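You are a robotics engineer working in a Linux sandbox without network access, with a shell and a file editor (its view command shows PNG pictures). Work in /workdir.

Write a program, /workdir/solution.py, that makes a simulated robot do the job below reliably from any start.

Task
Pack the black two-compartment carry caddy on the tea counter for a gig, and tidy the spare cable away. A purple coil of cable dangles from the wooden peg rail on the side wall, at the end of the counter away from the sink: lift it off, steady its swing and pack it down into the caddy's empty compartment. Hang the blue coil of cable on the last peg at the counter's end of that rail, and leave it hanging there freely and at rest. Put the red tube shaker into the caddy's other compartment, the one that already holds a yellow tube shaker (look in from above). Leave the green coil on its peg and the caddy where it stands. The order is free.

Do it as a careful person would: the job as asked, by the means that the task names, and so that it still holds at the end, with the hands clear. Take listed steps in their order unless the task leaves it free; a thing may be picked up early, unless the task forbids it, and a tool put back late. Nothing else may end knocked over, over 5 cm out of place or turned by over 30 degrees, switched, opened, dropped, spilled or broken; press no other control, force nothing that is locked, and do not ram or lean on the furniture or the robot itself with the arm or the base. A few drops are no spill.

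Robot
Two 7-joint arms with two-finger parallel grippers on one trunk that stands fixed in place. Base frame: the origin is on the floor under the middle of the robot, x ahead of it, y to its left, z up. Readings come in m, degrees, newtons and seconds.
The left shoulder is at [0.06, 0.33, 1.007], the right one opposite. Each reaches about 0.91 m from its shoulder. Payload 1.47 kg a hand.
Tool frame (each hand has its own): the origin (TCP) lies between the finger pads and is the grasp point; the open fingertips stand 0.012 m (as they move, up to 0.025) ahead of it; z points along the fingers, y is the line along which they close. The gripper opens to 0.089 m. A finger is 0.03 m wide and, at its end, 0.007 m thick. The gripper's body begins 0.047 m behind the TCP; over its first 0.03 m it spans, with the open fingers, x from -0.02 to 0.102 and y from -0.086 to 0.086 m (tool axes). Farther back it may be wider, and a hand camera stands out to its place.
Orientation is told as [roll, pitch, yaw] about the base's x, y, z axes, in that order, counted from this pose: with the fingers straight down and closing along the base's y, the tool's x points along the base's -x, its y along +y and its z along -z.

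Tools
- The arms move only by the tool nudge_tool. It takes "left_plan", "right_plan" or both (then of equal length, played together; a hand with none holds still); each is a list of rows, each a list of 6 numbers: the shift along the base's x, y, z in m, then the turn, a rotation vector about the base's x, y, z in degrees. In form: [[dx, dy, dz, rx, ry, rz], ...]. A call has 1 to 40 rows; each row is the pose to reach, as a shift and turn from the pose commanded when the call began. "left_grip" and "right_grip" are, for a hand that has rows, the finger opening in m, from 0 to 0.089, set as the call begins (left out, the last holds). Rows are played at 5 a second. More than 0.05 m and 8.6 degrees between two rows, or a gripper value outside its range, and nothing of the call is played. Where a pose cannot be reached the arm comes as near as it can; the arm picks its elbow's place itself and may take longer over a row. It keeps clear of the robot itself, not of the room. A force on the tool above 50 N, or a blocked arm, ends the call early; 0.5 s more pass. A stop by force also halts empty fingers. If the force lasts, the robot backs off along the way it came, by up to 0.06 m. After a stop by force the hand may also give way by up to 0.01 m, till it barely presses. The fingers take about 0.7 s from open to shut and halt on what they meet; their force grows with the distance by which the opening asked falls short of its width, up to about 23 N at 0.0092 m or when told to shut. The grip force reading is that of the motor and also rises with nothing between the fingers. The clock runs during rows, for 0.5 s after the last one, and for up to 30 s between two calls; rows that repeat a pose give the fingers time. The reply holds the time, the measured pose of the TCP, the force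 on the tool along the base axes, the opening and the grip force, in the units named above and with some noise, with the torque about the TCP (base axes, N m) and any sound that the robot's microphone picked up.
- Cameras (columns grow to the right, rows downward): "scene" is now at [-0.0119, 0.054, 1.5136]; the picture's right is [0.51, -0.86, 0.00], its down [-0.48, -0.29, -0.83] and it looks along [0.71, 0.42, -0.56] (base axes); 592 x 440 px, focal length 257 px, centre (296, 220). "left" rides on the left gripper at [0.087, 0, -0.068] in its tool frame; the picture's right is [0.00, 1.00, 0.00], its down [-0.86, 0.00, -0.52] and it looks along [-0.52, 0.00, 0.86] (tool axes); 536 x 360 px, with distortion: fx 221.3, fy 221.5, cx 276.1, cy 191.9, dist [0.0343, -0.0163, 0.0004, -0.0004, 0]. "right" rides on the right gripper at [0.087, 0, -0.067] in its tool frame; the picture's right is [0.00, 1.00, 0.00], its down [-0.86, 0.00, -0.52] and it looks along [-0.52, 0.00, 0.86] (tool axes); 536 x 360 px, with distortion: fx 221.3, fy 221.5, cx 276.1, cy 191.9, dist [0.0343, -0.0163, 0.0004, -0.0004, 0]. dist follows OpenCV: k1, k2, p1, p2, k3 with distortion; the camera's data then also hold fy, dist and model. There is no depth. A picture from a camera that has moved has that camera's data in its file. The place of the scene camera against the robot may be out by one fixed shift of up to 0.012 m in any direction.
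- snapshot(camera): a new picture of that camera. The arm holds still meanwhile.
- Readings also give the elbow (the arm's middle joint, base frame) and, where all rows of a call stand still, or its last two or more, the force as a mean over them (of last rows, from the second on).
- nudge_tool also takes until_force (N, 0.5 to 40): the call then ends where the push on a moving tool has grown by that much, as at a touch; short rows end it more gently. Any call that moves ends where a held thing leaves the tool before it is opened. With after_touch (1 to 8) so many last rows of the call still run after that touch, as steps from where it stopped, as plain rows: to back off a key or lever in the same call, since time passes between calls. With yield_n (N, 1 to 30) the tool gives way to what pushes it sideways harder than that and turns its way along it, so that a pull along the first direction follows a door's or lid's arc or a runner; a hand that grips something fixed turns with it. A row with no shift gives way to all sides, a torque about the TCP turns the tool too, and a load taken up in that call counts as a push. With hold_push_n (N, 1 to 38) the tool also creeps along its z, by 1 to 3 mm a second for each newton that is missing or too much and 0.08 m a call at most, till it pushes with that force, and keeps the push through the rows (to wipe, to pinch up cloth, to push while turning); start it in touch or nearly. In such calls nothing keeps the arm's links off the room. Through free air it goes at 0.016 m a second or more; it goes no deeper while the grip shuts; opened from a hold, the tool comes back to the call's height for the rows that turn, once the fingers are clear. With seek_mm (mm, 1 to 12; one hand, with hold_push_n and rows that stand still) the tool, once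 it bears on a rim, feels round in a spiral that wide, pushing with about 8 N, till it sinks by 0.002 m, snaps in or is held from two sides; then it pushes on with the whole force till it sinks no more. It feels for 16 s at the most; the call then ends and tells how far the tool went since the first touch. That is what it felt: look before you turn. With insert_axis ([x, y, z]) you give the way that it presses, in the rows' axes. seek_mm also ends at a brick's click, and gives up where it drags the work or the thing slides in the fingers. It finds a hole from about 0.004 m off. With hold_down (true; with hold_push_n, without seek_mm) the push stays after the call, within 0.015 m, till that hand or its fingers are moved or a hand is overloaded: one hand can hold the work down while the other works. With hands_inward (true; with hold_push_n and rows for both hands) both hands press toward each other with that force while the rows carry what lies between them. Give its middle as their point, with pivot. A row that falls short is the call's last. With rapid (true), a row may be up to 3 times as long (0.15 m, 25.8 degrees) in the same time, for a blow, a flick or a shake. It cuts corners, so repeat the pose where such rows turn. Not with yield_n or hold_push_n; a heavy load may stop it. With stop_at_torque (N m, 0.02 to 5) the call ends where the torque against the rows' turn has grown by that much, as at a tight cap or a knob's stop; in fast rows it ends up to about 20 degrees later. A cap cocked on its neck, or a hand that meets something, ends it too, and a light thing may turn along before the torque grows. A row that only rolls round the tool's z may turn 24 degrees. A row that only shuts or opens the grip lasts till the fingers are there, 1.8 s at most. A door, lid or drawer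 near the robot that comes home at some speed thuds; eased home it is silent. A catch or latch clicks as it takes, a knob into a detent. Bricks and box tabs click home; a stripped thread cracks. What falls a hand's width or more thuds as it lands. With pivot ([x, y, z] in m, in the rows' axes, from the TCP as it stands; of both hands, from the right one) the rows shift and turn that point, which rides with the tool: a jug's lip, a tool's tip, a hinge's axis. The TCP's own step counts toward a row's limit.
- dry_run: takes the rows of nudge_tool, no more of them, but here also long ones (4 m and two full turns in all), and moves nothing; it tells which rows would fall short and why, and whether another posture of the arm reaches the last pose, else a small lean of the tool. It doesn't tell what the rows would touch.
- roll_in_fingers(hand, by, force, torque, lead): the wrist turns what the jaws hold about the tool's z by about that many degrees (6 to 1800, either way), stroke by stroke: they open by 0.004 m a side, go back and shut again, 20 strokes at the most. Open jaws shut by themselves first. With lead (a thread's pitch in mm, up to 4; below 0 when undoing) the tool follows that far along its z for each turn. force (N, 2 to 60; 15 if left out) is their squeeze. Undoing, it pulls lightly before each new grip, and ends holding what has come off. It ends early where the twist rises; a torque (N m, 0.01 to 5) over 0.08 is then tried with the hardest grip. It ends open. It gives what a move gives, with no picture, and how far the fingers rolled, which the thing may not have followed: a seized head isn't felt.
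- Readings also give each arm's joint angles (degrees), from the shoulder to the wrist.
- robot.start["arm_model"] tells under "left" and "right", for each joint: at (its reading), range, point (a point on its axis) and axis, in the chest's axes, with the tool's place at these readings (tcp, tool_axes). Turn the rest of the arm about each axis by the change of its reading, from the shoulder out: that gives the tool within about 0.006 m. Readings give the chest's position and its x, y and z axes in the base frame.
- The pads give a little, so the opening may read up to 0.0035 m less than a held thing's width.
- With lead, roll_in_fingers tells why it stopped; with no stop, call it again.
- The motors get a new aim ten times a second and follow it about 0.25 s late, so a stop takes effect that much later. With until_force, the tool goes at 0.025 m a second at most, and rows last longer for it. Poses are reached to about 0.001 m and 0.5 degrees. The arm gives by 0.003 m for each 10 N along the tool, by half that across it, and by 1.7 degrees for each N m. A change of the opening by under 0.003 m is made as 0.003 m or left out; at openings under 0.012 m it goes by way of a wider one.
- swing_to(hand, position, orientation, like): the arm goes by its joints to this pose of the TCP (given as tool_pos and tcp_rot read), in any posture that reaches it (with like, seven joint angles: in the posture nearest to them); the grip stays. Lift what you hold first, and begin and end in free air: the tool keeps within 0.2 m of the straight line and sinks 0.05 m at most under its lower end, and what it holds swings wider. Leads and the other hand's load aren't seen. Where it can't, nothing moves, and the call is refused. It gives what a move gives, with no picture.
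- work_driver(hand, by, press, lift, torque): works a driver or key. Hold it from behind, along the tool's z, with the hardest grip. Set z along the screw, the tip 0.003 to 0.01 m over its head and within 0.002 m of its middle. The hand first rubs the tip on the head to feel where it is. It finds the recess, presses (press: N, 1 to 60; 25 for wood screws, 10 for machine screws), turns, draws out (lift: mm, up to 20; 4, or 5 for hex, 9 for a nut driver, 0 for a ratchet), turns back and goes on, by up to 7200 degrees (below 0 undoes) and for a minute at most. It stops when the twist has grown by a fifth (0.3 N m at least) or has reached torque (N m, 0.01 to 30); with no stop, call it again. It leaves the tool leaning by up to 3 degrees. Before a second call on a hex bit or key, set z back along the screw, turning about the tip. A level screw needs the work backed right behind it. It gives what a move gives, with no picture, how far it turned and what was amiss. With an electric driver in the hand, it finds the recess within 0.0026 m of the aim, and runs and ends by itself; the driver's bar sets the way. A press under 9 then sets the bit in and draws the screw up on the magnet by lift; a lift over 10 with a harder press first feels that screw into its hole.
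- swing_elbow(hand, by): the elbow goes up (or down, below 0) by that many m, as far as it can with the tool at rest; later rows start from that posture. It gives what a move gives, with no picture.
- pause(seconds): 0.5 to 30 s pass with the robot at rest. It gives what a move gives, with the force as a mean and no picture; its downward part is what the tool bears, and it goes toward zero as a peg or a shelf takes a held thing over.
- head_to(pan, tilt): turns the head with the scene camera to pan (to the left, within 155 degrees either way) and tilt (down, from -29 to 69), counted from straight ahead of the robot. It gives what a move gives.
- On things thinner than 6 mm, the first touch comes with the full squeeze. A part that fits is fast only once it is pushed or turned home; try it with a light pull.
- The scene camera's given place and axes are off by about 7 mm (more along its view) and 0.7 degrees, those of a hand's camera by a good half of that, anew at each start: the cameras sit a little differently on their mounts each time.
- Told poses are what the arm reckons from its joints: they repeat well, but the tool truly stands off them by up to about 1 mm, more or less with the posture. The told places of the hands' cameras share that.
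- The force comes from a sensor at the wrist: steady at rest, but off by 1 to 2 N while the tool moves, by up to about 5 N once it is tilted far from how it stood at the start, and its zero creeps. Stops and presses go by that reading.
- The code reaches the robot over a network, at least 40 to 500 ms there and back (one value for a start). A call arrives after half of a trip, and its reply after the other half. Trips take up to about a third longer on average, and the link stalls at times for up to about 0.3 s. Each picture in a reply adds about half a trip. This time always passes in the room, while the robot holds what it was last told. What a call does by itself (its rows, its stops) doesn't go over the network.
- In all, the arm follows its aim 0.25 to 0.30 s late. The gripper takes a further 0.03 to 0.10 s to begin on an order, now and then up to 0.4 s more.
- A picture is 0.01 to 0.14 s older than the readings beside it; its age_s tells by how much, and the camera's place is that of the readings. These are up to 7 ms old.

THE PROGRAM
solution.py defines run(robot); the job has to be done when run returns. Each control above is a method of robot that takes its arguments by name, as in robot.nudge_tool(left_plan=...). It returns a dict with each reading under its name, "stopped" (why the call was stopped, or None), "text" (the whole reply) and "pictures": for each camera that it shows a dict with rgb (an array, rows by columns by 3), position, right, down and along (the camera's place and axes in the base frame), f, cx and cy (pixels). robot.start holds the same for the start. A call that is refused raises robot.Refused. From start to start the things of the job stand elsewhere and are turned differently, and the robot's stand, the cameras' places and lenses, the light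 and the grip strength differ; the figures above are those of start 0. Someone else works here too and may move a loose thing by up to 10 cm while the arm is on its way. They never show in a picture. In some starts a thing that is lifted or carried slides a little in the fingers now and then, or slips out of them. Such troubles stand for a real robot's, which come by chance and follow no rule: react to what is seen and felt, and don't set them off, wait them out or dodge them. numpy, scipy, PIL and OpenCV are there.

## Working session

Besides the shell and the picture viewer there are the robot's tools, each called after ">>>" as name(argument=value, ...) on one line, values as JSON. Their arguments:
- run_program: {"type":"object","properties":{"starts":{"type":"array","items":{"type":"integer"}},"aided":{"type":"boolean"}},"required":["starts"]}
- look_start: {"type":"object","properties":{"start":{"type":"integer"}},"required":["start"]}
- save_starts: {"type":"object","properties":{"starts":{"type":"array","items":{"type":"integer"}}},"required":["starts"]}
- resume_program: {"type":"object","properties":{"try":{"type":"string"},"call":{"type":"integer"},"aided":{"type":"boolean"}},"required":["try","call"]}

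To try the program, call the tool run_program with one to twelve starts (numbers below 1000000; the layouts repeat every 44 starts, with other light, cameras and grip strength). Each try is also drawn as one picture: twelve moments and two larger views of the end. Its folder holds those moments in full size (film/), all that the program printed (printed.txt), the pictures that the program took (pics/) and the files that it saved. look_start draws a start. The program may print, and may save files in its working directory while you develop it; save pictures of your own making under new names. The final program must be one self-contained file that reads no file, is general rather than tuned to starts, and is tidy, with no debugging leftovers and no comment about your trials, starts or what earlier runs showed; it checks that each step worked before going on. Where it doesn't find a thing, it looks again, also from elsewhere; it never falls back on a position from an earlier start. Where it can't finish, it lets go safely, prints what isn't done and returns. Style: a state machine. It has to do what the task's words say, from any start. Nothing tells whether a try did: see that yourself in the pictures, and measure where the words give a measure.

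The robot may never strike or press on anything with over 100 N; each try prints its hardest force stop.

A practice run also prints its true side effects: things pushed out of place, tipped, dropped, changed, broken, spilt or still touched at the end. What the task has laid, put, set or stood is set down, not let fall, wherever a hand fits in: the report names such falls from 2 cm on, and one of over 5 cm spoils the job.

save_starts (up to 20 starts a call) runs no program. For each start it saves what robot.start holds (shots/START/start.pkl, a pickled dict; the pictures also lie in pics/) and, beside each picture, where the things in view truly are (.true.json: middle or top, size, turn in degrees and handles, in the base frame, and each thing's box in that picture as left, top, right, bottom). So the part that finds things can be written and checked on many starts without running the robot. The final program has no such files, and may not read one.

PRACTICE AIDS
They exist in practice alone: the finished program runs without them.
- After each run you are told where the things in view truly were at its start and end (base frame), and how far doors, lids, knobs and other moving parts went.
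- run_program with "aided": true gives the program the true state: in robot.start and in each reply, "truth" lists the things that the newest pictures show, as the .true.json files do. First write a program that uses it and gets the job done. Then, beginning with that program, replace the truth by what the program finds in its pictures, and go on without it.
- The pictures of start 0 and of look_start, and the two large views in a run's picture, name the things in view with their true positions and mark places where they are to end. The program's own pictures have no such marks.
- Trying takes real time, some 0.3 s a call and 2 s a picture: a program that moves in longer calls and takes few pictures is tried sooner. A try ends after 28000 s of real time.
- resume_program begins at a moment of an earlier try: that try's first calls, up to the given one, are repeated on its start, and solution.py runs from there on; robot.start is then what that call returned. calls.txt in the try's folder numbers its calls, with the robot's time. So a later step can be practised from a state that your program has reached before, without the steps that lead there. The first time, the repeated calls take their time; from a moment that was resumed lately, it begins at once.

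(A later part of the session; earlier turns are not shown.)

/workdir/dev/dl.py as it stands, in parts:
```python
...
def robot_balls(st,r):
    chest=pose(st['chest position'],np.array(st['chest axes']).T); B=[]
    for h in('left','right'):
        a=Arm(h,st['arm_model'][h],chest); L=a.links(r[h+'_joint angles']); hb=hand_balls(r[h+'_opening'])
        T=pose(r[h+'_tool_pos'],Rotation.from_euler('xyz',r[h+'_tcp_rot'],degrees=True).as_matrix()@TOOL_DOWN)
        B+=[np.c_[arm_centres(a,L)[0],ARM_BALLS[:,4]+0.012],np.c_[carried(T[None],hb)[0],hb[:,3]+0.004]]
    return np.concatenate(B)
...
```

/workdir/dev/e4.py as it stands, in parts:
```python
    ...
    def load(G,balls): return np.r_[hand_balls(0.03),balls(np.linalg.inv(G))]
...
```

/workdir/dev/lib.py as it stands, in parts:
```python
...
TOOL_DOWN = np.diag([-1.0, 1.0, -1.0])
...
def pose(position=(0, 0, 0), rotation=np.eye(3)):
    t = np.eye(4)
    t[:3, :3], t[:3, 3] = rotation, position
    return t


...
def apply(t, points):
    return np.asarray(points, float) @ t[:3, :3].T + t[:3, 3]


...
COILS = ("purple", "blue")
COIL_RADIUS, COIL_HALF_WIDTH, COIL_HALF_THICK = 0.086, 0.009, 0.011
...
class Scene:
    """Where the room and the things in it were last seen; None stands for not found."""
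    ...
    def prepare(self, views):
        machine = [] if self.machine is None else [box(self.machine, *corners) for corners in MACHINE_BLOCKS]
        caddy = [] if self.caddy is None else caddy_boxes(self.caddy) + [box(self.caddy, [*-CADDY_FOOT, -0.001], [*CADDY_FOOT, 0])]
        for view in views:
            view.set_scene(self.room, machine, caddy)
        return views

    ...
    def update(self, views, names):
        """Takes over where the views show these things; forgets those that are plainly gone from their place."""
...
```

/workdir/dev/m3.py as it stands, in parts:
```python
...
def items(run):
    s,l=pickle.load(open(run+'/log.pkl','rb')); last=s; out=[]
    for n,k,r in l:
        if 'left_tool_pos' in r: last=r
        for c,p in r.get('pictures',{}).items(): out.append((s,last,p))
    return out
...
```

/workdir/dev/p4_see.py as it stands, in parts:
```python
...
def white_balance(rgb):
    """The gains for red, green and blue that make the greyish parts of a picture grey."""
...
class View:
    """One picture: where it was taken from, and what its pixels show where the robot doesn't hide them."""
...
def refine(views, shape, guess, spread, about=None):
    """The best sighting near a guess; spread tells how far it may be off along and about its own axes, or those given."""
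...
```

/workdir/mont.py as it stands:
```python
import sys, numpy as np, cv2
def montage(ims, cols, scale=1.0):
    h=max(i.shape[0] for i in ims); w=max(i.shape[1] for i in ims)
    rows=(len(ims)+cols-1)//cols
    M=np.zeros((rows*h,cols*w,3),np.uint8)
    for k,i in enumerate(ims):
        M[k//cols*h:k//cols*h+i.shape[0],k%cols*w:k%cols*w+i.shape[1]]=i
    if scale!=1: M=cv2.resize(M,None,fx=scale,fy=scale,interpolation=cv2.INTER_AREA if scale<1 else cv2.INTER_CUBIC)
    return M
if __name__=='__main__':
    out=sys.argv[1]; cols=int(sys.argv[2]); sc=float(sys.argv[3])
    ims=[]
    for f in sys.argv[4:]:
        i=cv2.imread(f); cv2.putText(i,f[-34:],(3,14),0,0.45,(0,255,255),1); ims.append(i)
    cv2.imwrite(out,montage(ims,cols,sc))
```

>>> run_program(starts=[0,1], aided=true)

```text
start 0: the program ran to its end; ended at 206 s after 69 calls; force stops 0; side effects: none; picture: runs/011_start0/film.png
truly, at the start (base frame, m): coiled cable middle [0.37, 0.546, 1.297], turned 0.0 degrees; coiled cable middle [0.58, 0.401, 0.921], turned 180.0 degrees; right cable peg top [0.37, 0.505, 1.374], turned 0.0 degrees; tube shaker middle [0.737, 0.42, 0.97], turned 24.0 degrees; carry caddy middle [0.583, 0.091, 1.015], turned 90.0 degrees
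truly, at the end (base frame, m): coiled cable middle [0.538, 0.074, 0.998], turned -43.0 degrees; caddy top [0.532, 0.093, 0.914], turned 89.0 degrees; coiled cable middle [0.372, 0.538, 1.3], turned -3.0 degrees; tube shaker middle [0.737, 0.42, 0.97], turned 24.0 degrees; carry caddy middle [0.59, 0.092, 1.015], turned 89.0 degrees; coffee machine pod lever middle [0.785, 0.211, 1.145], turned to -0.0 degrees (shut 0.0, open 95.0); tube shaker middle [0.671, -0.045, 0.974], turned -1.0 degrees
truly, parts that move: coffee machine pod lever turns from 0 (shut) to 95 (open) degrees: -0 at the start, -0 to -0 on the way, -0 at the end; kettle switch turns from 0 (shut) to 14 (open) degrees: -0 at the start, -0 to -0 on the way, -0 at the end; kettle lid turns from 0 (shut) to 82 (open) degrees: -0 at the start, -0 to -0 on the way, -0 at the end; top tea counter drawer slides from 0 (shut) to 475 (open) mm: 0 at the start, 0 to 0 on the way, 0 at the end; second tea counter drawer slides from 0 (shut) to 475 (open) mm: 0 at the start, 0 to 0 on the way, 0 at the end
[orient t=0 call 0]
[survey t=0 call 0]
[choose t=27 call 10]
[plan t=27 call 10]
   plan purple left 0.24 False
[approach t=45 call 11]
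   approach [-8. -7.  1.]
   approach [-0.  0.  0.]
[take t=62 call 17]
   there -0.13 0.61
   width 0.0304
[steady t=83 call 22]
   force [-0.7  0.2 -2.1]
   in hand [ 10.   0. -18.] [-0.  5. -0.] 0.66 0.46
[carry t=85 call 24]
   in hand [ 1.  2. -2.] [-0. -1.  0.] 0.6 0.46
[lower t=95 call 27]
   lower True 0.0161 [ 0.4  0.1 -1. ]
[release t=103 call 29]
   rest [  8. -14. -22.] True
   rest [-0.  0.  0.] True
[choose t=115 call 35]
[plan t=115 call 35]
   plan blue left 0.0 False
[approach t=119 call 36]
   approach [ 0. -5.  0.]
   approach [ 0. -0.  0.]
[take t=136 call 42]
   there 0.43 0.68
   width 0.0248
[steady t=153 call 48]
   force [-0.2  0.5 -2.4]
   in hand [ 6.  3. -6.] [-0.  1. -0.] 0.49 0.61
[carry t=154 call 50]
   in hand [-1.  2. 11.] [0. 2. 0.] 0.5 0.65
   in hand [ 0. -1.  1.] [-0. -0.  0.] 0.5 0.65
[lower t=168 call 55]
   lower True 0.0066 [-0.5  0.  -2.1]
[release t=177 call 57]
   rest [-3.  7. -8.] True
   rest [-0. -0. -0.] True
[choose t=189 call 63]
[plan t=189 call 63]
   plan red None inf False
no arm reaches the red thing with a grasp that is of use
[choose t=189 call 63]
[inspect t=189 call 63]
[choose t=206 call 69]
[finish t=206 call 69]
not done: the red shaker isn't in the yellow shaker's compartment

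start 1: the program ran to its end; ended at 99 s after 33 calls; force stops 0; side effects: hung coil purple is still touched; picture: runs/011_start1/film.png
truly, at the start (base frame, m): coiled cable middle [0.719, 0.054, 1.297], turned -45.0 degrees; coiled cable middle [0.762, -0.199, 0.921], turned 135.0 degrees; right cable peg top [0.689, 0.025, 1.374], turned -45.0 degrees; tube shaker middle [0.897, -0.287, 0.97], turned -78.0 degrees; coiled cable middle [0.393, 0.379, 1.297], turned -45.0 degrees; carry caddy middle [0.545, -0.421, 1.015], turned 45.0 degrees; tube shaker middle [0.51, -0.575, 0.974], turned -45.0 degrees
truly, at the end (base frame, m): coiled cable middle [0.492, -0.406, 1.005], turned 16.0 degrees; caddy top [0.505, -0.38, 0.914], turned 45.0 degrees; coiled cable middle [0.762, -0.199, 0.921], turned 135.0 degrees; right cable peg top [0.689, 0.025, 1.374], turned -45.0 degrees; tube shaker middle [0.897, -0.287, 0.97], turned -78.0 degrees; carry caddy middle [0.546, -0.421, 1.015], turned 45.0 degrees; coiled cable middle [0.393, 0.379, 1.297], turned -45.0 degrees; tube shaker middle [0.51, -0.576, 0.974], turned -45.0 degrees; coffee machine pod lever middle [0.773, -0.479, 1.145], turned to -0.0 degrees (shut 0.0, open 95.0); top tea counter drawer middle [0.737, -0.429, 0.778], slid to 0.0 (shut 0.0, open 0.475); coffee machine middle [0.839, -0.544, 1.022], turned -135.0 degrees
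truly, parts that move: coffee machine pod lever turns from 0 (shut) to 95 (open) degrees: -0 at the start, -0 to -0 on the way, -0 at the end; kettle switch turns from 0 (shut) to 14 (open) degrees: -0 at the start, -0 to -0 on the way, -0 at the end; kettle lid turns from 0 (shut) to 82 (open) degrees: -0 at the start, -0 to -0 on the way, -0 at the end; coffee machine brew button slides from 0 (shut) to 2 (open) mm: -0 at the start, -0 to -0 on the way, -0 at the end; top tea counter drawer slides from 0 (shut) to 475 (open) mm: 0 at the start, 0 to 0 on the way, 0 at the end
[orient t=0 call 0]
[survey t=0 call 0]
[choose t=21 call 10]
[plan t=21 call 10]
   plan purple right 0.33 False
[approach t=41 call 11]
   approach [-9.  8. -6.]
   approach [0. 0. 0.]
[take t=56 call 16]
   there 0.35 0.62
   width 0.0277
[steady t=74 call 21]
   force [ 0.  -0.1 -2.3]
   in hand [-2.  5. -2.] [ 0. -1. -0.] 0.63 0.44
[carry t=76 call 23]
   in hand [ 9.  5. -9.] [0. 4. 0.] 0.73 0.58
   in hand [ 9. -2. -6.] [0. 2. 0.] 0.71 0.43
   in hand [ 2. -2.  2.] [-0.  1.  0.] 0.6 0.57
[lower t=90 call 30]
   lower True 0.0244 [-0.3  0.  -0.3]
   lower True 0.0243 [ 0.4 -0.2  0.3]
Traceback (most recent call last):
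  File "solution.py", line 1614, in lower
    raise Stuck(f"{'stopped' if touched else 'nothing felt'} {above:.3f} m above the expected place")
<run_path>.Stuck: stopped 0.024 m above the expected place

During handling of the above exception, another exception occurred:

Traceback (most recent call last):
  File "solution.py", line 1691, in run
    try: job.run()
         ~~~~~~~^^
  File "solution.py", line 1318, in run
    state = state()
  File "solution.py", line 1688, in g
    print('[%s t=%.0f call %d]' % (n, job.body.readings['t'], len(robot.log))); return f()
                                                                                       ~^^
  File "solution.py", line 1616, in lower
    for target in (near, start)[body.tool(hand)[2, 3] > near[2, 3] + 0.002:]:
                  ~~~~~~~~~~~~~^^^^^^^^^^^^^^^^^^^^^^^^^^^^^^^^^^^^^^^^^^^^^
TypeError: slice indices must be integers or None or have an __index__ method
CRASH
```

View /workdir/runs/011_start0/film.png

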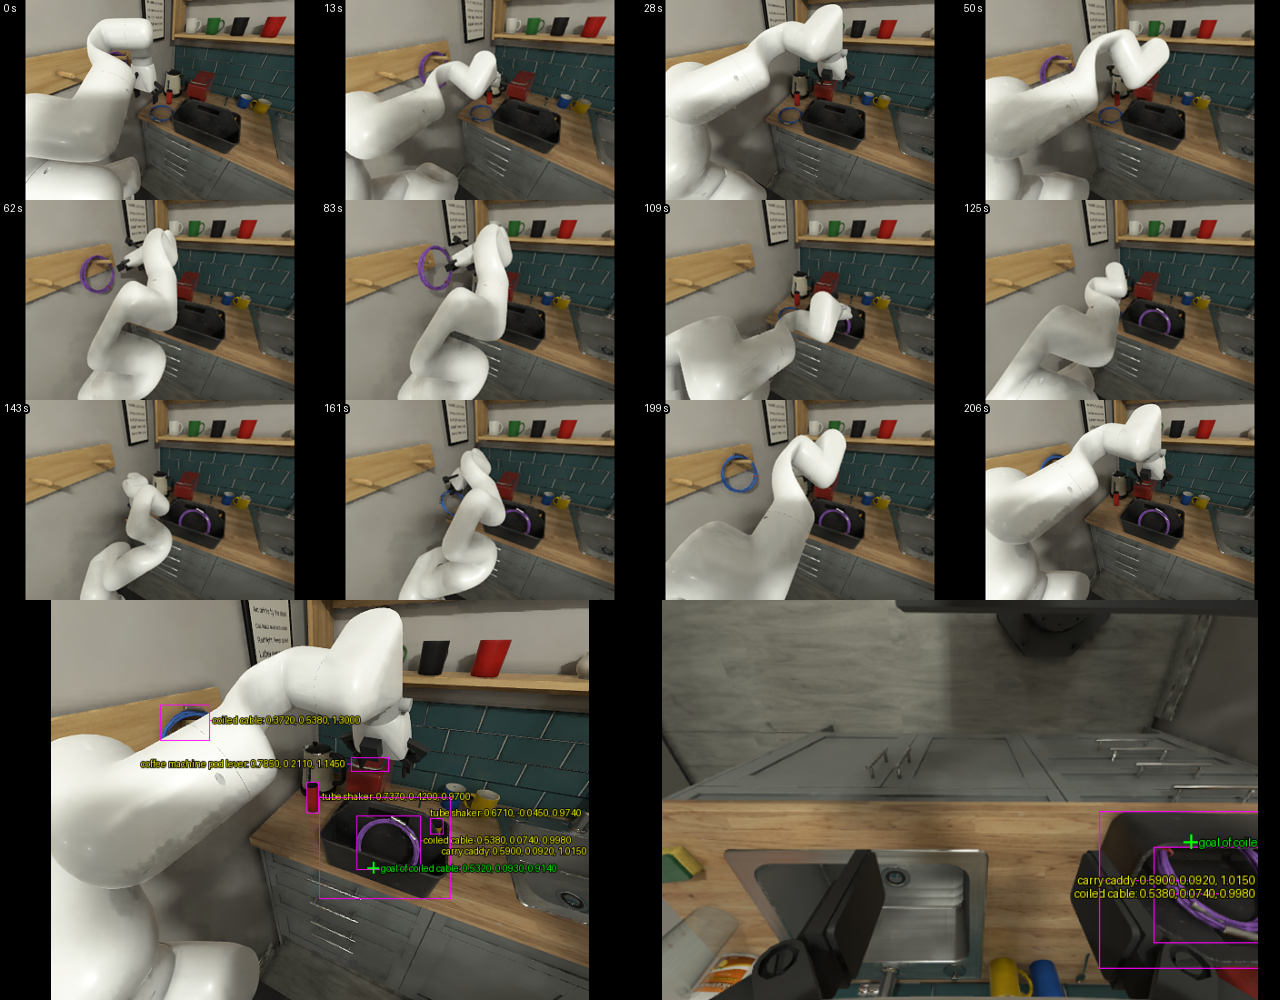

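```bash
cd /workdir && ls runs/011_start0 runs/011_start0/pics | head -60; cat runs/011_start0/calls.txt | cut -c1-150 | head -80; cat dev/dl.py
```

```text
runs/011_start0:
calls.txt
film
film.png
log.pkl
pics
printed.txt
solution.py

runs/011_start0/pics:
000_left.json
000_left.png
000_right.json
000_right.png
000_scene.json
000_scene.png
005_left.json
005_left.png
007_scene.json
007_scene.png
011_left.json
011_left.png
013_scene.json
013_scene.png
021_left.json
021_left.png
024_left.json
024_left.png
027_left.json
027_left.png
033_left.json
033_left.png
037_left.json
037_left.png
045_left.json
045_left.png
047_left.json
047_left.png
055_left.json
055_left.png
057_left.json
057_left.png
061_left.json
061_left.png
067_left.json
067_left.png
071_left.json
071_left.png
073_left.json
073_left.png
081_left.json
081_left.png
083_left.json
083_left.png
088_left.json
088_left.png
090_scene.json
090_scene.png
1 7.4 s nudge_tool
2 12.6 s nudge_tool
3 13.0 s snapshot
4 14.9 s head_to
5 15.2 s snapshot
6 22.8 s nudge_tool
7 25.2 s nudge_tool
8 25.5 s snapshot
9 27.1 s head_to
10 27.6 s snapshot
11 44.9 s nudge_tool
12 50.1 s nudge_tool
13 51.8 s swing_elbow
14 55.3 s nudge_tool
15 55.7 s snapshot
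16 62.5 s nudge_tool
17 63.0 s snapshot
18 72.2 s nudge_tool
19 72.5 s snapshot
20 74.9 s nudge_tool
21 77.2 s nudge_tool
22 83.2 s nudge_tool
23 85.1 s pause
24 85.5 s snapshot
25 91.7 s nudge_tool
26 94.7 s nudge_tool
27 95.2 s snapshot
28 101.2 s nudge_tool
29 103.2 s nudge_tool
30 105.1 s nudge_tool
31 109.5 s nudge_tool
32 111.7 s pause
33 112.1 s snapshot
34 115.0 s pause
35 115.5 s snapshot
36 118.7 s nudge_tool
37 125.4 s nudge_tool
38 126.8 s swing_elbow
39 132.2 s nudge_tool
40 132.6 s snapshot
41 136.4 s nudge_tool
42 136.8 s snapshot
43 142.6 s nudge_tool
44 144.9 s nudge_tool
45 145.3 s snapshot
46 147.7 s nudge_tool
47 149.5 s nudge_tool
48 152.6 s nudge_tool
49 154.4 s pause
50 154.7 s snapshot
51 161.0 s nudge_tool
52 165.2 s nudge_tool
53 165.7 s snapshot
54 167.8 s nudge_tool
55 168.3 s snapshot
56 174.6 s nudge_tool
57 177.1 s nudge_tool
58 179.0 s nudge_tool
59 183.6 s nudge_tool
60 185.8 s pause
61 186.2 s snapshot
62 189.1 s pause
63 189.5 s snapshot
64 194.8 s nudge_tool
65 199.5 s nudge_tool
66 203.6 s nudge_tool
67 204.0 s snapshot
68 205.6 s head_to
69 206.0 s snapshot
from lib import *
import lib,pickle,json,sys,time
from viz import room as true_room_
from mont import montage
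ALL=[x for x in range(44) if x!=41]
def true_room(s):
    R,o=true_room_(s); return pose(o,R)
def robot_balls(st,r):
    chest=pose(st['chest position'],np.array(st['chest axes']).T); B=[]
    for h in('left','right'):
        a=Arm(h,st['arm_model'][h],chest); L=a.links(r[h+'_joint angles']); hb=hand_balls(r[h+'_opening'])
        T=pose(r[h+'_tool_pos'],Rotation.from_euler('xyz',r[h+'_tcp_rot'],degrees=True).as_matrix()@TOOL_DOWN)
        B+=[np.c_[arm_centres(a,L)[0],ARM_BALLS[:,4]+0.012],np.c_[carried(T[None],hb)[0],hb[:,3]+0.004]]
    return np.concatenate(B)
def start_views(s,cams=('scene','left','right')):
    st=pickle.load(open(f'/workdir/shots/{s}/start.pkl','rb')); B=robot_balls(st,st)
    V=[View(c,st['pictures'][c],white_balance(st['pictures'][c]['rgb']),B) for c in cams]
    for v,c in zip(V,cams): v.rgb=st['pictures'][c]['rgb']
    return V
def err(T,E):
    d=np.linalg.inv(T)@E; return np.r_[d[:3,3]*1000,np.degrees(np.arctan2(d[1,0],d[0,0]))]
def mismatch(v,room):
    W,H=v.size; u,w=np.meshgrid(np.arange(W,dtype=float),np.arange(H,dtype=float)); rays=v.rays(u,w).reshape(-1,3)
    a,b=room_surfaces(v.position,rays.T,stand_in(room)[None]); lab=(a+2*b).reshape(H,W)
    im=cv2.undistort(v.rgb,v.lens,np.array([0.0343,-0.0163,0,0,0])*(v.trust==1))[...,::-1].copy(); im=(255*(im/255)**0.7).astype(np.uint8)
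    wood,teal=v.maps['wood']*v.free,v.maps['teal']*v.free
    im[((lab==1)&(wood<-0.3))|((lab==2)&(teal<-0.3))]=(255,0,255); im[((lab!=1)&(wood>0.3))|((lab!=2)&(teal>0.3))]=(0,255,0)
    im[v.free<0.5]//=3
    return im
def run_views(folder):
    st,log=pickle.load(open(folder+'/log.pkl','rb'))[:2]; last=st; out=[]
    for n,k,r in log:
        if 'left_tool_pos' in r: last=r
        if n=='snapshot':
            c=k['camera']; v=View(c,r['pictures'][c],white_balance(st['pictures'][c]['rgb']),robot_balls(st,last)); v.rgb=r['pictures'][c]['rgb']; v.truth=r.get('truth'); v.cam=c; v.read=last; out.append(v)
    return out
def truths(folder,s):
    st,log=pickle.load(open(folder+'/log.pkl','rb'))[:2]; R=true_room(s); D={}
    L=list(st.get('truth',[]))
    for n,k,r in log: L+=r.get('truth',[])
    for t in L:
        c=t.get('centre'); n=t['name']
        if n=='carry caddy': D.setdefault('caddy',pose(np.array(c)*[1,1,0]+0.91*Z,turn(Z,t['yaw']-90)))
        if n=='coffee machine pod lever': D.setdefault('machine',pose(np.array(c)*[1,1,0]+0.91*Z+0.093*R[:3,0],R[:3,:3]))
        if n=='kettle switch': D.setdefault('kettle',pose(np.array(c)*[1,1,0]+0.91*Z+R[:3,:3]@[0.098,0.052,0],R[:3,:3]))
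        if n=='tube shaker': D.setdefault('red' if c[2]==0.97 else 'yellow',pose(c))
        if n=='coiled cable' and t['tilt']<10: D.setdefault('blue',pose(c))
    D['purple']=R@pose([0,0.041,1.297],frame(Y,Z))
    return D
```

```bash
cd /workdir/dev && cat > r1.py <<'E'
from dl import *
np.set_printoptions(precision=3,suppress=True,linewidth=170)
f=sys.argv[1]; st,log,states=pickle.load(open(f+'/log.pkl','rb')); last=st
S={s[1]:s for s in states}
for i,(n,k,r) in enumerate(log):
    for s in states:
        if s[1]==i and s[0] not in('choose',): print('--',s[0],s[2],s[3],{k:v[:3,3] for k,v in (s[5]['things'].items() if s[5] else []) if v is not None and k==s[2]})
    if 'left_tool_pos' in r: last=r
    if n=='snapshot' and k['camera']!='scene':
        h=k['camera']; T=pose(last[h+'_tool_pos'],Rotation.from_euler('xyz',last[h+'_tcp_rot'],degrees=True).as_matrix()@TOOL_DOWN)
        print(i+1,h,'tcp',T[:3,3],'z',T[:3,2],'op',last[h+'_opening'])
        for t in r.get('truth',[]):
            if t['name'] in('coiled cable','tube shaker'):
                c=apply(np.linalg.inv(T),t['centre'])
                if np.linalg.norm(c)<0.22: print('      ',t['name'],t['centre'],'tilt',t.get('tilt'),'in tool',np.round(1000*c))
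E
python3 r1.py ../runs/011_start0; python3 r1.py ../runs/011_start1; python3 -c "
import pickle
st,log,states=pickle.load(open('../runs/011_start1/log.pkl','rb'))
print([r['truth'] for n,k,r in log if n=='snapshot'][-1][:2])"
```

```text
-- orient None None {}
-- survey None None {}
3 left tcp [0.501 0.296 1.22 ] z [ 0.698  0.239 -0.675] op 0.0888
8 left tcp [0.481 0.109 1.29 ] z [ 0.493 -0.08  -0.867] op 0.0888
-- plan purple left {'purple': array([0.375, 0.552, 1.296])}
-- approach purple left {'purple': array([0.375, 0.552, 1.296])}
15 left tcp [0.469 0.465 1.318] z [-0.118  0.866 -0.486] op 0.052
       coiled cable [0.37, 0.546, 1.297] tilt 89 in tool [ -0. -92.  93.]
17 left tcp [0.461 0.459 1.32 ] z [-0.121  0.862 -0.493] op 0.052
       coiled cable [0.37, 0.546, 1.297] tilt 89 in tool [  4. -83.  98.]
-- take purple left {'purple': array([0.367, 0.546, 1.298])}
19 left tcp [0.45  0.537 1.275] z [-0.128  0.861 -0.493] op 0.052
       coiled cable [0.37, 0.546, 1.297] tilt 89 in tool [  5. -83.   8.]
-- steady purple left {}
24 left tcp [0.448 0.403 1.331] z [-0.126  0.86  -0.494] op 0.0288
       coiled cable [0.368, 0.414, 1.346] tilt 86 in tool [ -0. -81.  12.]
-- carry purple left {}
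27 left tcp [0.532 0.009 1.184] z [ 0.662 -0.289 -0.692] op 0.0288
       coiled cable [0.533, 0.076, 1.134] tilt 67 in tool [  0. -82.  16.]
-- lower purple left {}
-- release purple left {}
33 left tcp [0.48  0.033 1.116] z [ 0.665 -0.292 -0.688] op 0.044
       coiled cable [0.538, 0.074, 0.998] tilt 62 in tool [ -4. -86. 108.]
35 left tcp [0.48  0.033 1.116] z [ 0.665 -0.292 -0.688] op 0.044
       coiled cable [0.538, 0.074, 0.998] tilt 62 in tool [ -4. -86. 108.]
-- plan blue left {'blue': array([0.582, 0.405, 0.921])}
-- approach blue left {'blue': array([0.582, 0.405, 0.921])}
40 left tcp [0.54  0.479 1.032] z [-0.003 -0.002 -1.   ] op 0.052
       coiled cable [0.58, 0.401, 0.921] tilt 0 in tool [  3. -88. 111.]
       tube shaker [0.737, 0.42, 0.97] tilt 0 in tool [-143. -148.   61.]
42 left tcp [0.539 0.475 1.03 ] z [ 0.005  0.001 -1.   ] op 0.052
       coiled cable [0.58, 0.401, 0.921] tilt 0 in tool [  1. -84. 110.]
       tube shaker [0.737, 0.42, 0.97] tilt 0 in tool [-145. -145.   62.]
-- take blue left {'blue': array([0.582, 0.4  , 0.921])}
45 left tcp [0.54  0.475 0.936] z [-0.003 -0.002 -1.   ] op 0.052
       coiled cable [0.58, 0.401, 0.921] tilt 0 in tool [  2. -84.  15.]
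       tube shaker [0.737, 0.42, 0.97] tilt 0 in tool [-144. -145.  -34.]
-- steady blue left {}
50 left tcp [0.54  0.475 1.006] z [-0.002 -0.003 -1.   ] op 0.0248
       coiled cable [0.575, 0.401, 0.991] tilt 1 in tool [  6. -81.  16.]
       tube shaker [0.737, 0.42, 0.97] tilt 0 in tool [-145. -144.   36.]
-- carry blue left {}
53 left tcp [0.454 0.4   1.37 ] z [ 0.023  1.    -0.02 ] op 0.0232
       coiled cable [0.375, 0.426, 1.355] tilt 89 in tool [  6. -80.  24.]
55 left tcp [0.452 0.39  1.371] z [ 0.024  0.999 -0.047] op 0.0232
       coiled cable [0.374, 0.416, 1.355] tilt 88 in tool [  6. -80.  25.]
-- lower blue left {}
-- release blue left {}
61 left tcp [0.45  0.419 1.328] z [ 0.03   0.998 -0.053] op 0.044
       coiled cable [0.372, 0.538, 1.3] tilt 87 in tool [  0. -85. 118.]
63 left tcp [0.451 0.419 1.328] z [ 0.03   0.998 -0.053] op 0.044
       coiled cable [0.372, 0.538, 1.3] tilt 87 in tool [  0. -85. 118.]
-- plan red left {'red': array([0.777, 0.413, 0.933])}
-- inspect None left {}
67 left tcp [0.482 0.111 1.29 ] z [ 0.493 -0.075 -0.867] op 0.0884
-- orient None None {}
-- survey None None {}
3 right tcp [ 0.674 -0.24   1.224] z [ 0.325 -0.058 -0.944] op 0.0888
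8 right tcp [ 0.518 -0.447  1.235] z [ 0.05   0.227 -0.973] op 0.0888
-- plan purple right {'purple': array([0.721, 0.049, 1.3  ])}
-- approach purple right {'purple': array([0.721, 0.049, 1.3  ])}
14 right tcp [ 0.72  -0.071  1.249] z [ 0.293  0.92  -0.261] op 0.0521
       coiled cable [0.719, 0.054, 1.297] tilt 89 in tool [ -0. -87. 102.]
16 right tcp [ 0.711 -0.062  1.243] z [ 0.295  0.922 -0.252] op 0.0521
       coiled cable [0.719, 0.054, 1.297] tilt 89 in tool [ 11. -85.  96.]
-- take purple right {'purple': array([0.713, 0.057, 1.294])}
18 right tcp [0.738 0.021 1.219] z [ 0.286  0.924 -0.253] op 0.0521
       coiled cable [0.719, 0.054, 1.297] tilt 89 in tool [ 12. -86.   5.]
-- steady purple right {}
23 right tcp [ 0.64  -0.077  1.275] z [ 0.291  0.923 -0.252] op 0.0227
       coiled cable [0.617, -0.034, 1.339] tilt 86 in tool [ -0. -79.  17.]
-- carry purple right {}
26 right tcp [ 0.468 -0.427  1.219] z [ 0.272 -0.782 -0.56 ] op 0.0227
       coiled cable [0.504, -0.395, 1.151] tilt 78 in tool [ -0. -80.  22.]
28 right tcp [ 0.463 -0.432  1.207] z [ 0.209 -0.781 -0.588] op 0.0227
       coiled cable [0.499, -0.4, 1.138] tilt 75 in tool [ -0. -81.  23.]
30 right tcp [ 0.455 -0.435  1.202] z [ 0.178 -0.775 -0.606] op 0.0227
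       coiled cable [0.49, -0.406, 1.131] tilt 74 in tool [ -0. -80.  26.]
-- lower purple right {}
[{'name': 'coiled cable', 'centre': [0.49, -0.406, 1.131], 'size': [0.205, 0.201, 0.032], 'yaw': 17.0, 'tilt': 74, 'foot_top_z': [0.989, 1.273]}, {'name': 'caddy', 'top': [0.504, -0.379, 0.914], 'size': [0.316, 0.099], 'yaw': 45.0}]
```

```bash
cd /workdir && python3 mont.py /tmp/m.png 3 0.8 runs/011_start0/pics/0{21,27,33,37,45,47,61,67,71}_left.png
```

```text
(no output)
```

View /tmp/m.png

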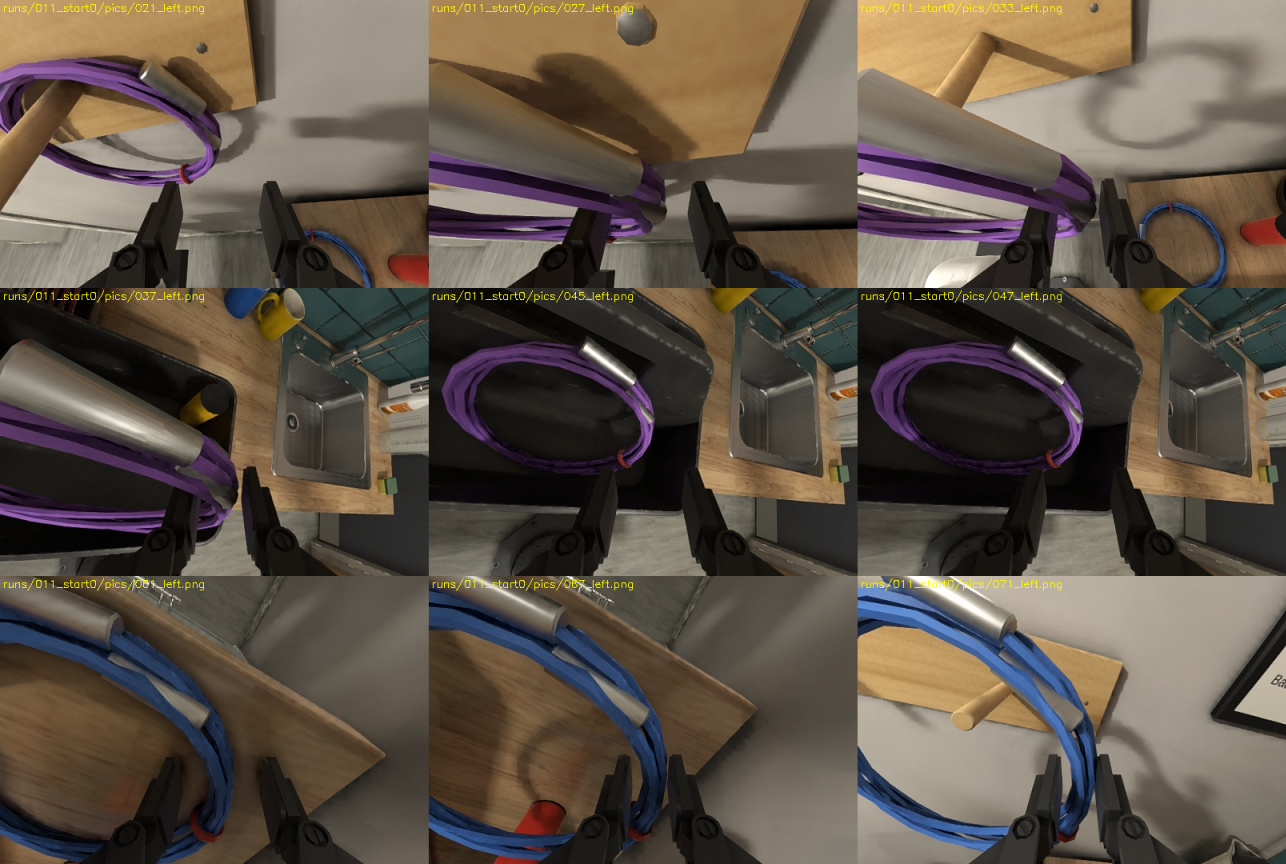

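```bash
cd /workdir/dev && cat > r2.py <<'E'
from dl import *
np.set_printoptions(precision=3,suppress=True,linewidth=170)
import glob
def cases(folders):
  for f in folders:
    st,log,states=pickle.load(open(f+'/log.pkl','rb')); last=st; g0=None
    for i,(n,k,r) in enumerate(log):
        cur=[s for s in states if s[1]<=i][-1]
        if cur[0]=='take': g0=cur[4]
        if 'left_tool_pos' in r: last=r
        if n=='snapshot' and k['camera']!='scene' and cur[0] in('steady','carry') and cur[2] in COILS:
            h=k['camera']; T=pose(last[h+'_tool_pos'],Rotation.from_euler('xyz',last[h+'_tcp_rot'],degrees=True).as_matrix()@TOOL_DOWN)
            tr=[t for t in r['truth'] if t['name']=='coiled cable' and np.linalg.norm(t['centre']-T[:3,3])<0.12]
            if not tr: continue
            v=View(h,r['pictures'][h],white_balance(st['pictures'][h]['rgb']),robot_balls(st,last)); v.rgb=r['pictures'][h]['rgb']
            sc=Scene(cur[5]['room']); sc.__dict__.update(cur[5]); sc.prepare([v])
            yield f,i+1,cur[2],T,g0,v,sc,tr[0]
if __name__=='__main__':
  for f,i,name,T,g0,v,sc,t in cases(sys.argv[1:]):
    E=T@np.linalg.inv(g0); inT=lambda p:np.round(1000*apply(np.linalg.inv(T),p))
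    s=refine([v],sc.shapes[name],E,(0.004,0,0.008,8,8,0),about=E@pose(COIL_RADIUS*X))
    tl=lambda P:round(np.degrees(np.arccos(abs(P[2,2]))))
    print(f[-7:],i,name,'exp',inT(E[:3,3]),tl(E),'est',inT(s.pose[:3,3]),tl(s.pose),'true',inT(t['centre']),t['tilt'],round(s.fit,2),round(s.shown,2),'n',np.linalg.inv(g0)[:3,2])
E
python3 r2.py ../runs/011_start0 ../runs/011_start1
```

```text
_start0 24 purple exp [  4. -86.   7.] 89 est [ -0. -80.  -0.] 86 true [ -0. -81.  12.] 86 0.52 0.46 n [0.5   0.    0.866]
_start0 27 purple exp [  4. -86.   7.] 71 est [  2. -89.   3.] 73 true [  0. -82.  16.] 67 0.42 0.53 n [0.5   0.    0.866]
_start0 50 blue exp [  0. -86.  15.] 0 est [ -0. -82.  17.] 5 true [  6. -81.  16.] 1 0.51 0.62 n [-0.  0.  1.]
_start0 53 blue exp [  0. -86.  15.] 89 est [ -0. -81.  25.] 89 true [  6. -80.  24.] 89 0.49 0.68 n [-0.  0.  1.]
_start0 55 blue exp [  0. -86.  15.] 87 est [ -0. -81.  25.] 87 true [  6. -80.  25.] 88 0.49 0.68 n [-0.  0.  1.]
_start1 23 purple exp [  4. -86.   7.] 90 est [  7. -78.  12.] 83 true [ -0. -79.  17.] 86 0.66 0.45 n [0.5   0.    0.866]
_start1 26 purple exp [  4. -86.   7.] 75 est [  8. -88.  16.] 78 true [ -0. -80.  22.] 78 0.71 0.63 n [0.5   0.    0.866]
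_start1 28 purple exp [  4. -86.   7.] 73 est [  8. -88.  16.] 75 true [ -0. -81.  23.] 75 0.7 0.63 n [0.5   0.    0.866]
_start1 30 purple exp [  4. -86.   7.] 71 est [  9. -85.  16.] 74 true [ -0. -80.  26.] 74 0.67 0.65 n [0.5   0.    0.866]
```

```bash
cd /workdir/dev && python3 -c "
import pickle
for f in ('011_start0','011_start1'):
  st,log,states=pickle.load(open('../runs/'+f+'/log.pkl','rb'))
  for i,(n,k,r) in enumerate(log):
    if r.get('stopped'): print(i+1,r['stopped'],'|',[ (a,r[a]) for a in r if 'force' in a or 'torque' in a]); 
print(log[-1][2]['text'][:1500])
"
```

```text
29 stopped in row 6 (left hand): the force on the tool changed by as much as was asked; the commanded pose now lies on the row's line, as far along as the tool got | [('left_ft_force', [0.4, 0.1, -1.0]), ('left_torque', [-0.08, 0.1, -0.06]), ('left_grasp_force', 22.8), ('right_ft_force', [-0.2, -0.1, 0.1]), ('right_torque', [0.02, -0.03, 0.0]), ('right_grasp_force', 0.1)]
57 stopped in row 8 (left hand): the force on the tool changed by as much as was asked; the commanded pose now lies on the row's line, as far along as the tool got | [('left_ft_force', [-0.5, 0.0, -2.1]), ('left_torque', [-0.04, -0.18, -0.09]), ('left_grasp_force', 23.1), ('right_ft_force', [0.1, -0.1, 0.0]), ('right_torque', [0.03, 0.02, 0.01]), ('right_grasp_force', 0.1)]
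32 stopped in row 4 (right hand): the force on the tool changed by as much as was asked; the commanded pose now lies on the row's line, as far along as the tool got | [('left_ft_force', [0.1, 0.4, -0.2]), ('left_torque', [-0.06, 0.02, 0.0]), ('left_grasp_force', 0.0), ('right_ft_force', [-0.3, 0.0, -0.3]), ('right_torque', [0.01, 0.07, 0.06]), ('right_grasp_force', 28.2)]
33 stopped in row 3 (right hand): the force on the tool changed by as much as was asked; the commanded pose now lies on the row's line, as far along as the tool got | [('left_ft_force', [0.0, 0.1, -0.3]), ('left_torque', [-0.01, -0.01, 0.0]), ('left_grasp_force', 0.1), ('right_ft_force', [0.4, -0.2, 0.3]), ('right_torque', [-0.05, 0.04, 0.05]), ('right_grasp_force', 27.7)]
t: 98.6
left_tool_pos: [0.4225, 0.2377, 1.2293]
left_tcp_rot: [0.1, 0.0, 0.0]
left_ft_force: [0.0, 0.1, -0.3]
left_torque: [-0.01, -0.01, 0.0]
left_opening: 0.0888
left_grasp_force: 0.1
left_joint angles: [95.2, -27.6, -52.4, 83.9, -23.4, 112.2, -143.0]
left_elbow: [0.1111, 0.433, 1.2811]
right_tool_pos: [0.4558, -0.4358, 1.0759]
right_tcp_rot: [48.5, 24.4, 172.9]
right_ft_force: [0.4, -0.2, 0.3]
right_torque: [-0.05, 0.04, 0.05]
right_opening: 0.0227
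right_grasp_force: 27.7
right_joint angles: [21.4, -21.4, -8.4, 132.9, -57.7, 78.5, 49.8]
right_elbow: [0.008, -0.3589, 1.2992]
right joints allow a turn about the tool's z of: [130.0, -230.0]
chest position: [0.0002, 0.0001, 1.007]
chest axes: [[1.0, 0.0, 0.0], [0.0, 1.0, 0.0], [0.0, 0.0, 1.0]]
head pan, tilt: [-24.3, 30.7]
stopped in row 3 (right hand): the force on the tool changed by as much as was asked; the commanded pose now lies on the row's line, as far along as the tool got
```

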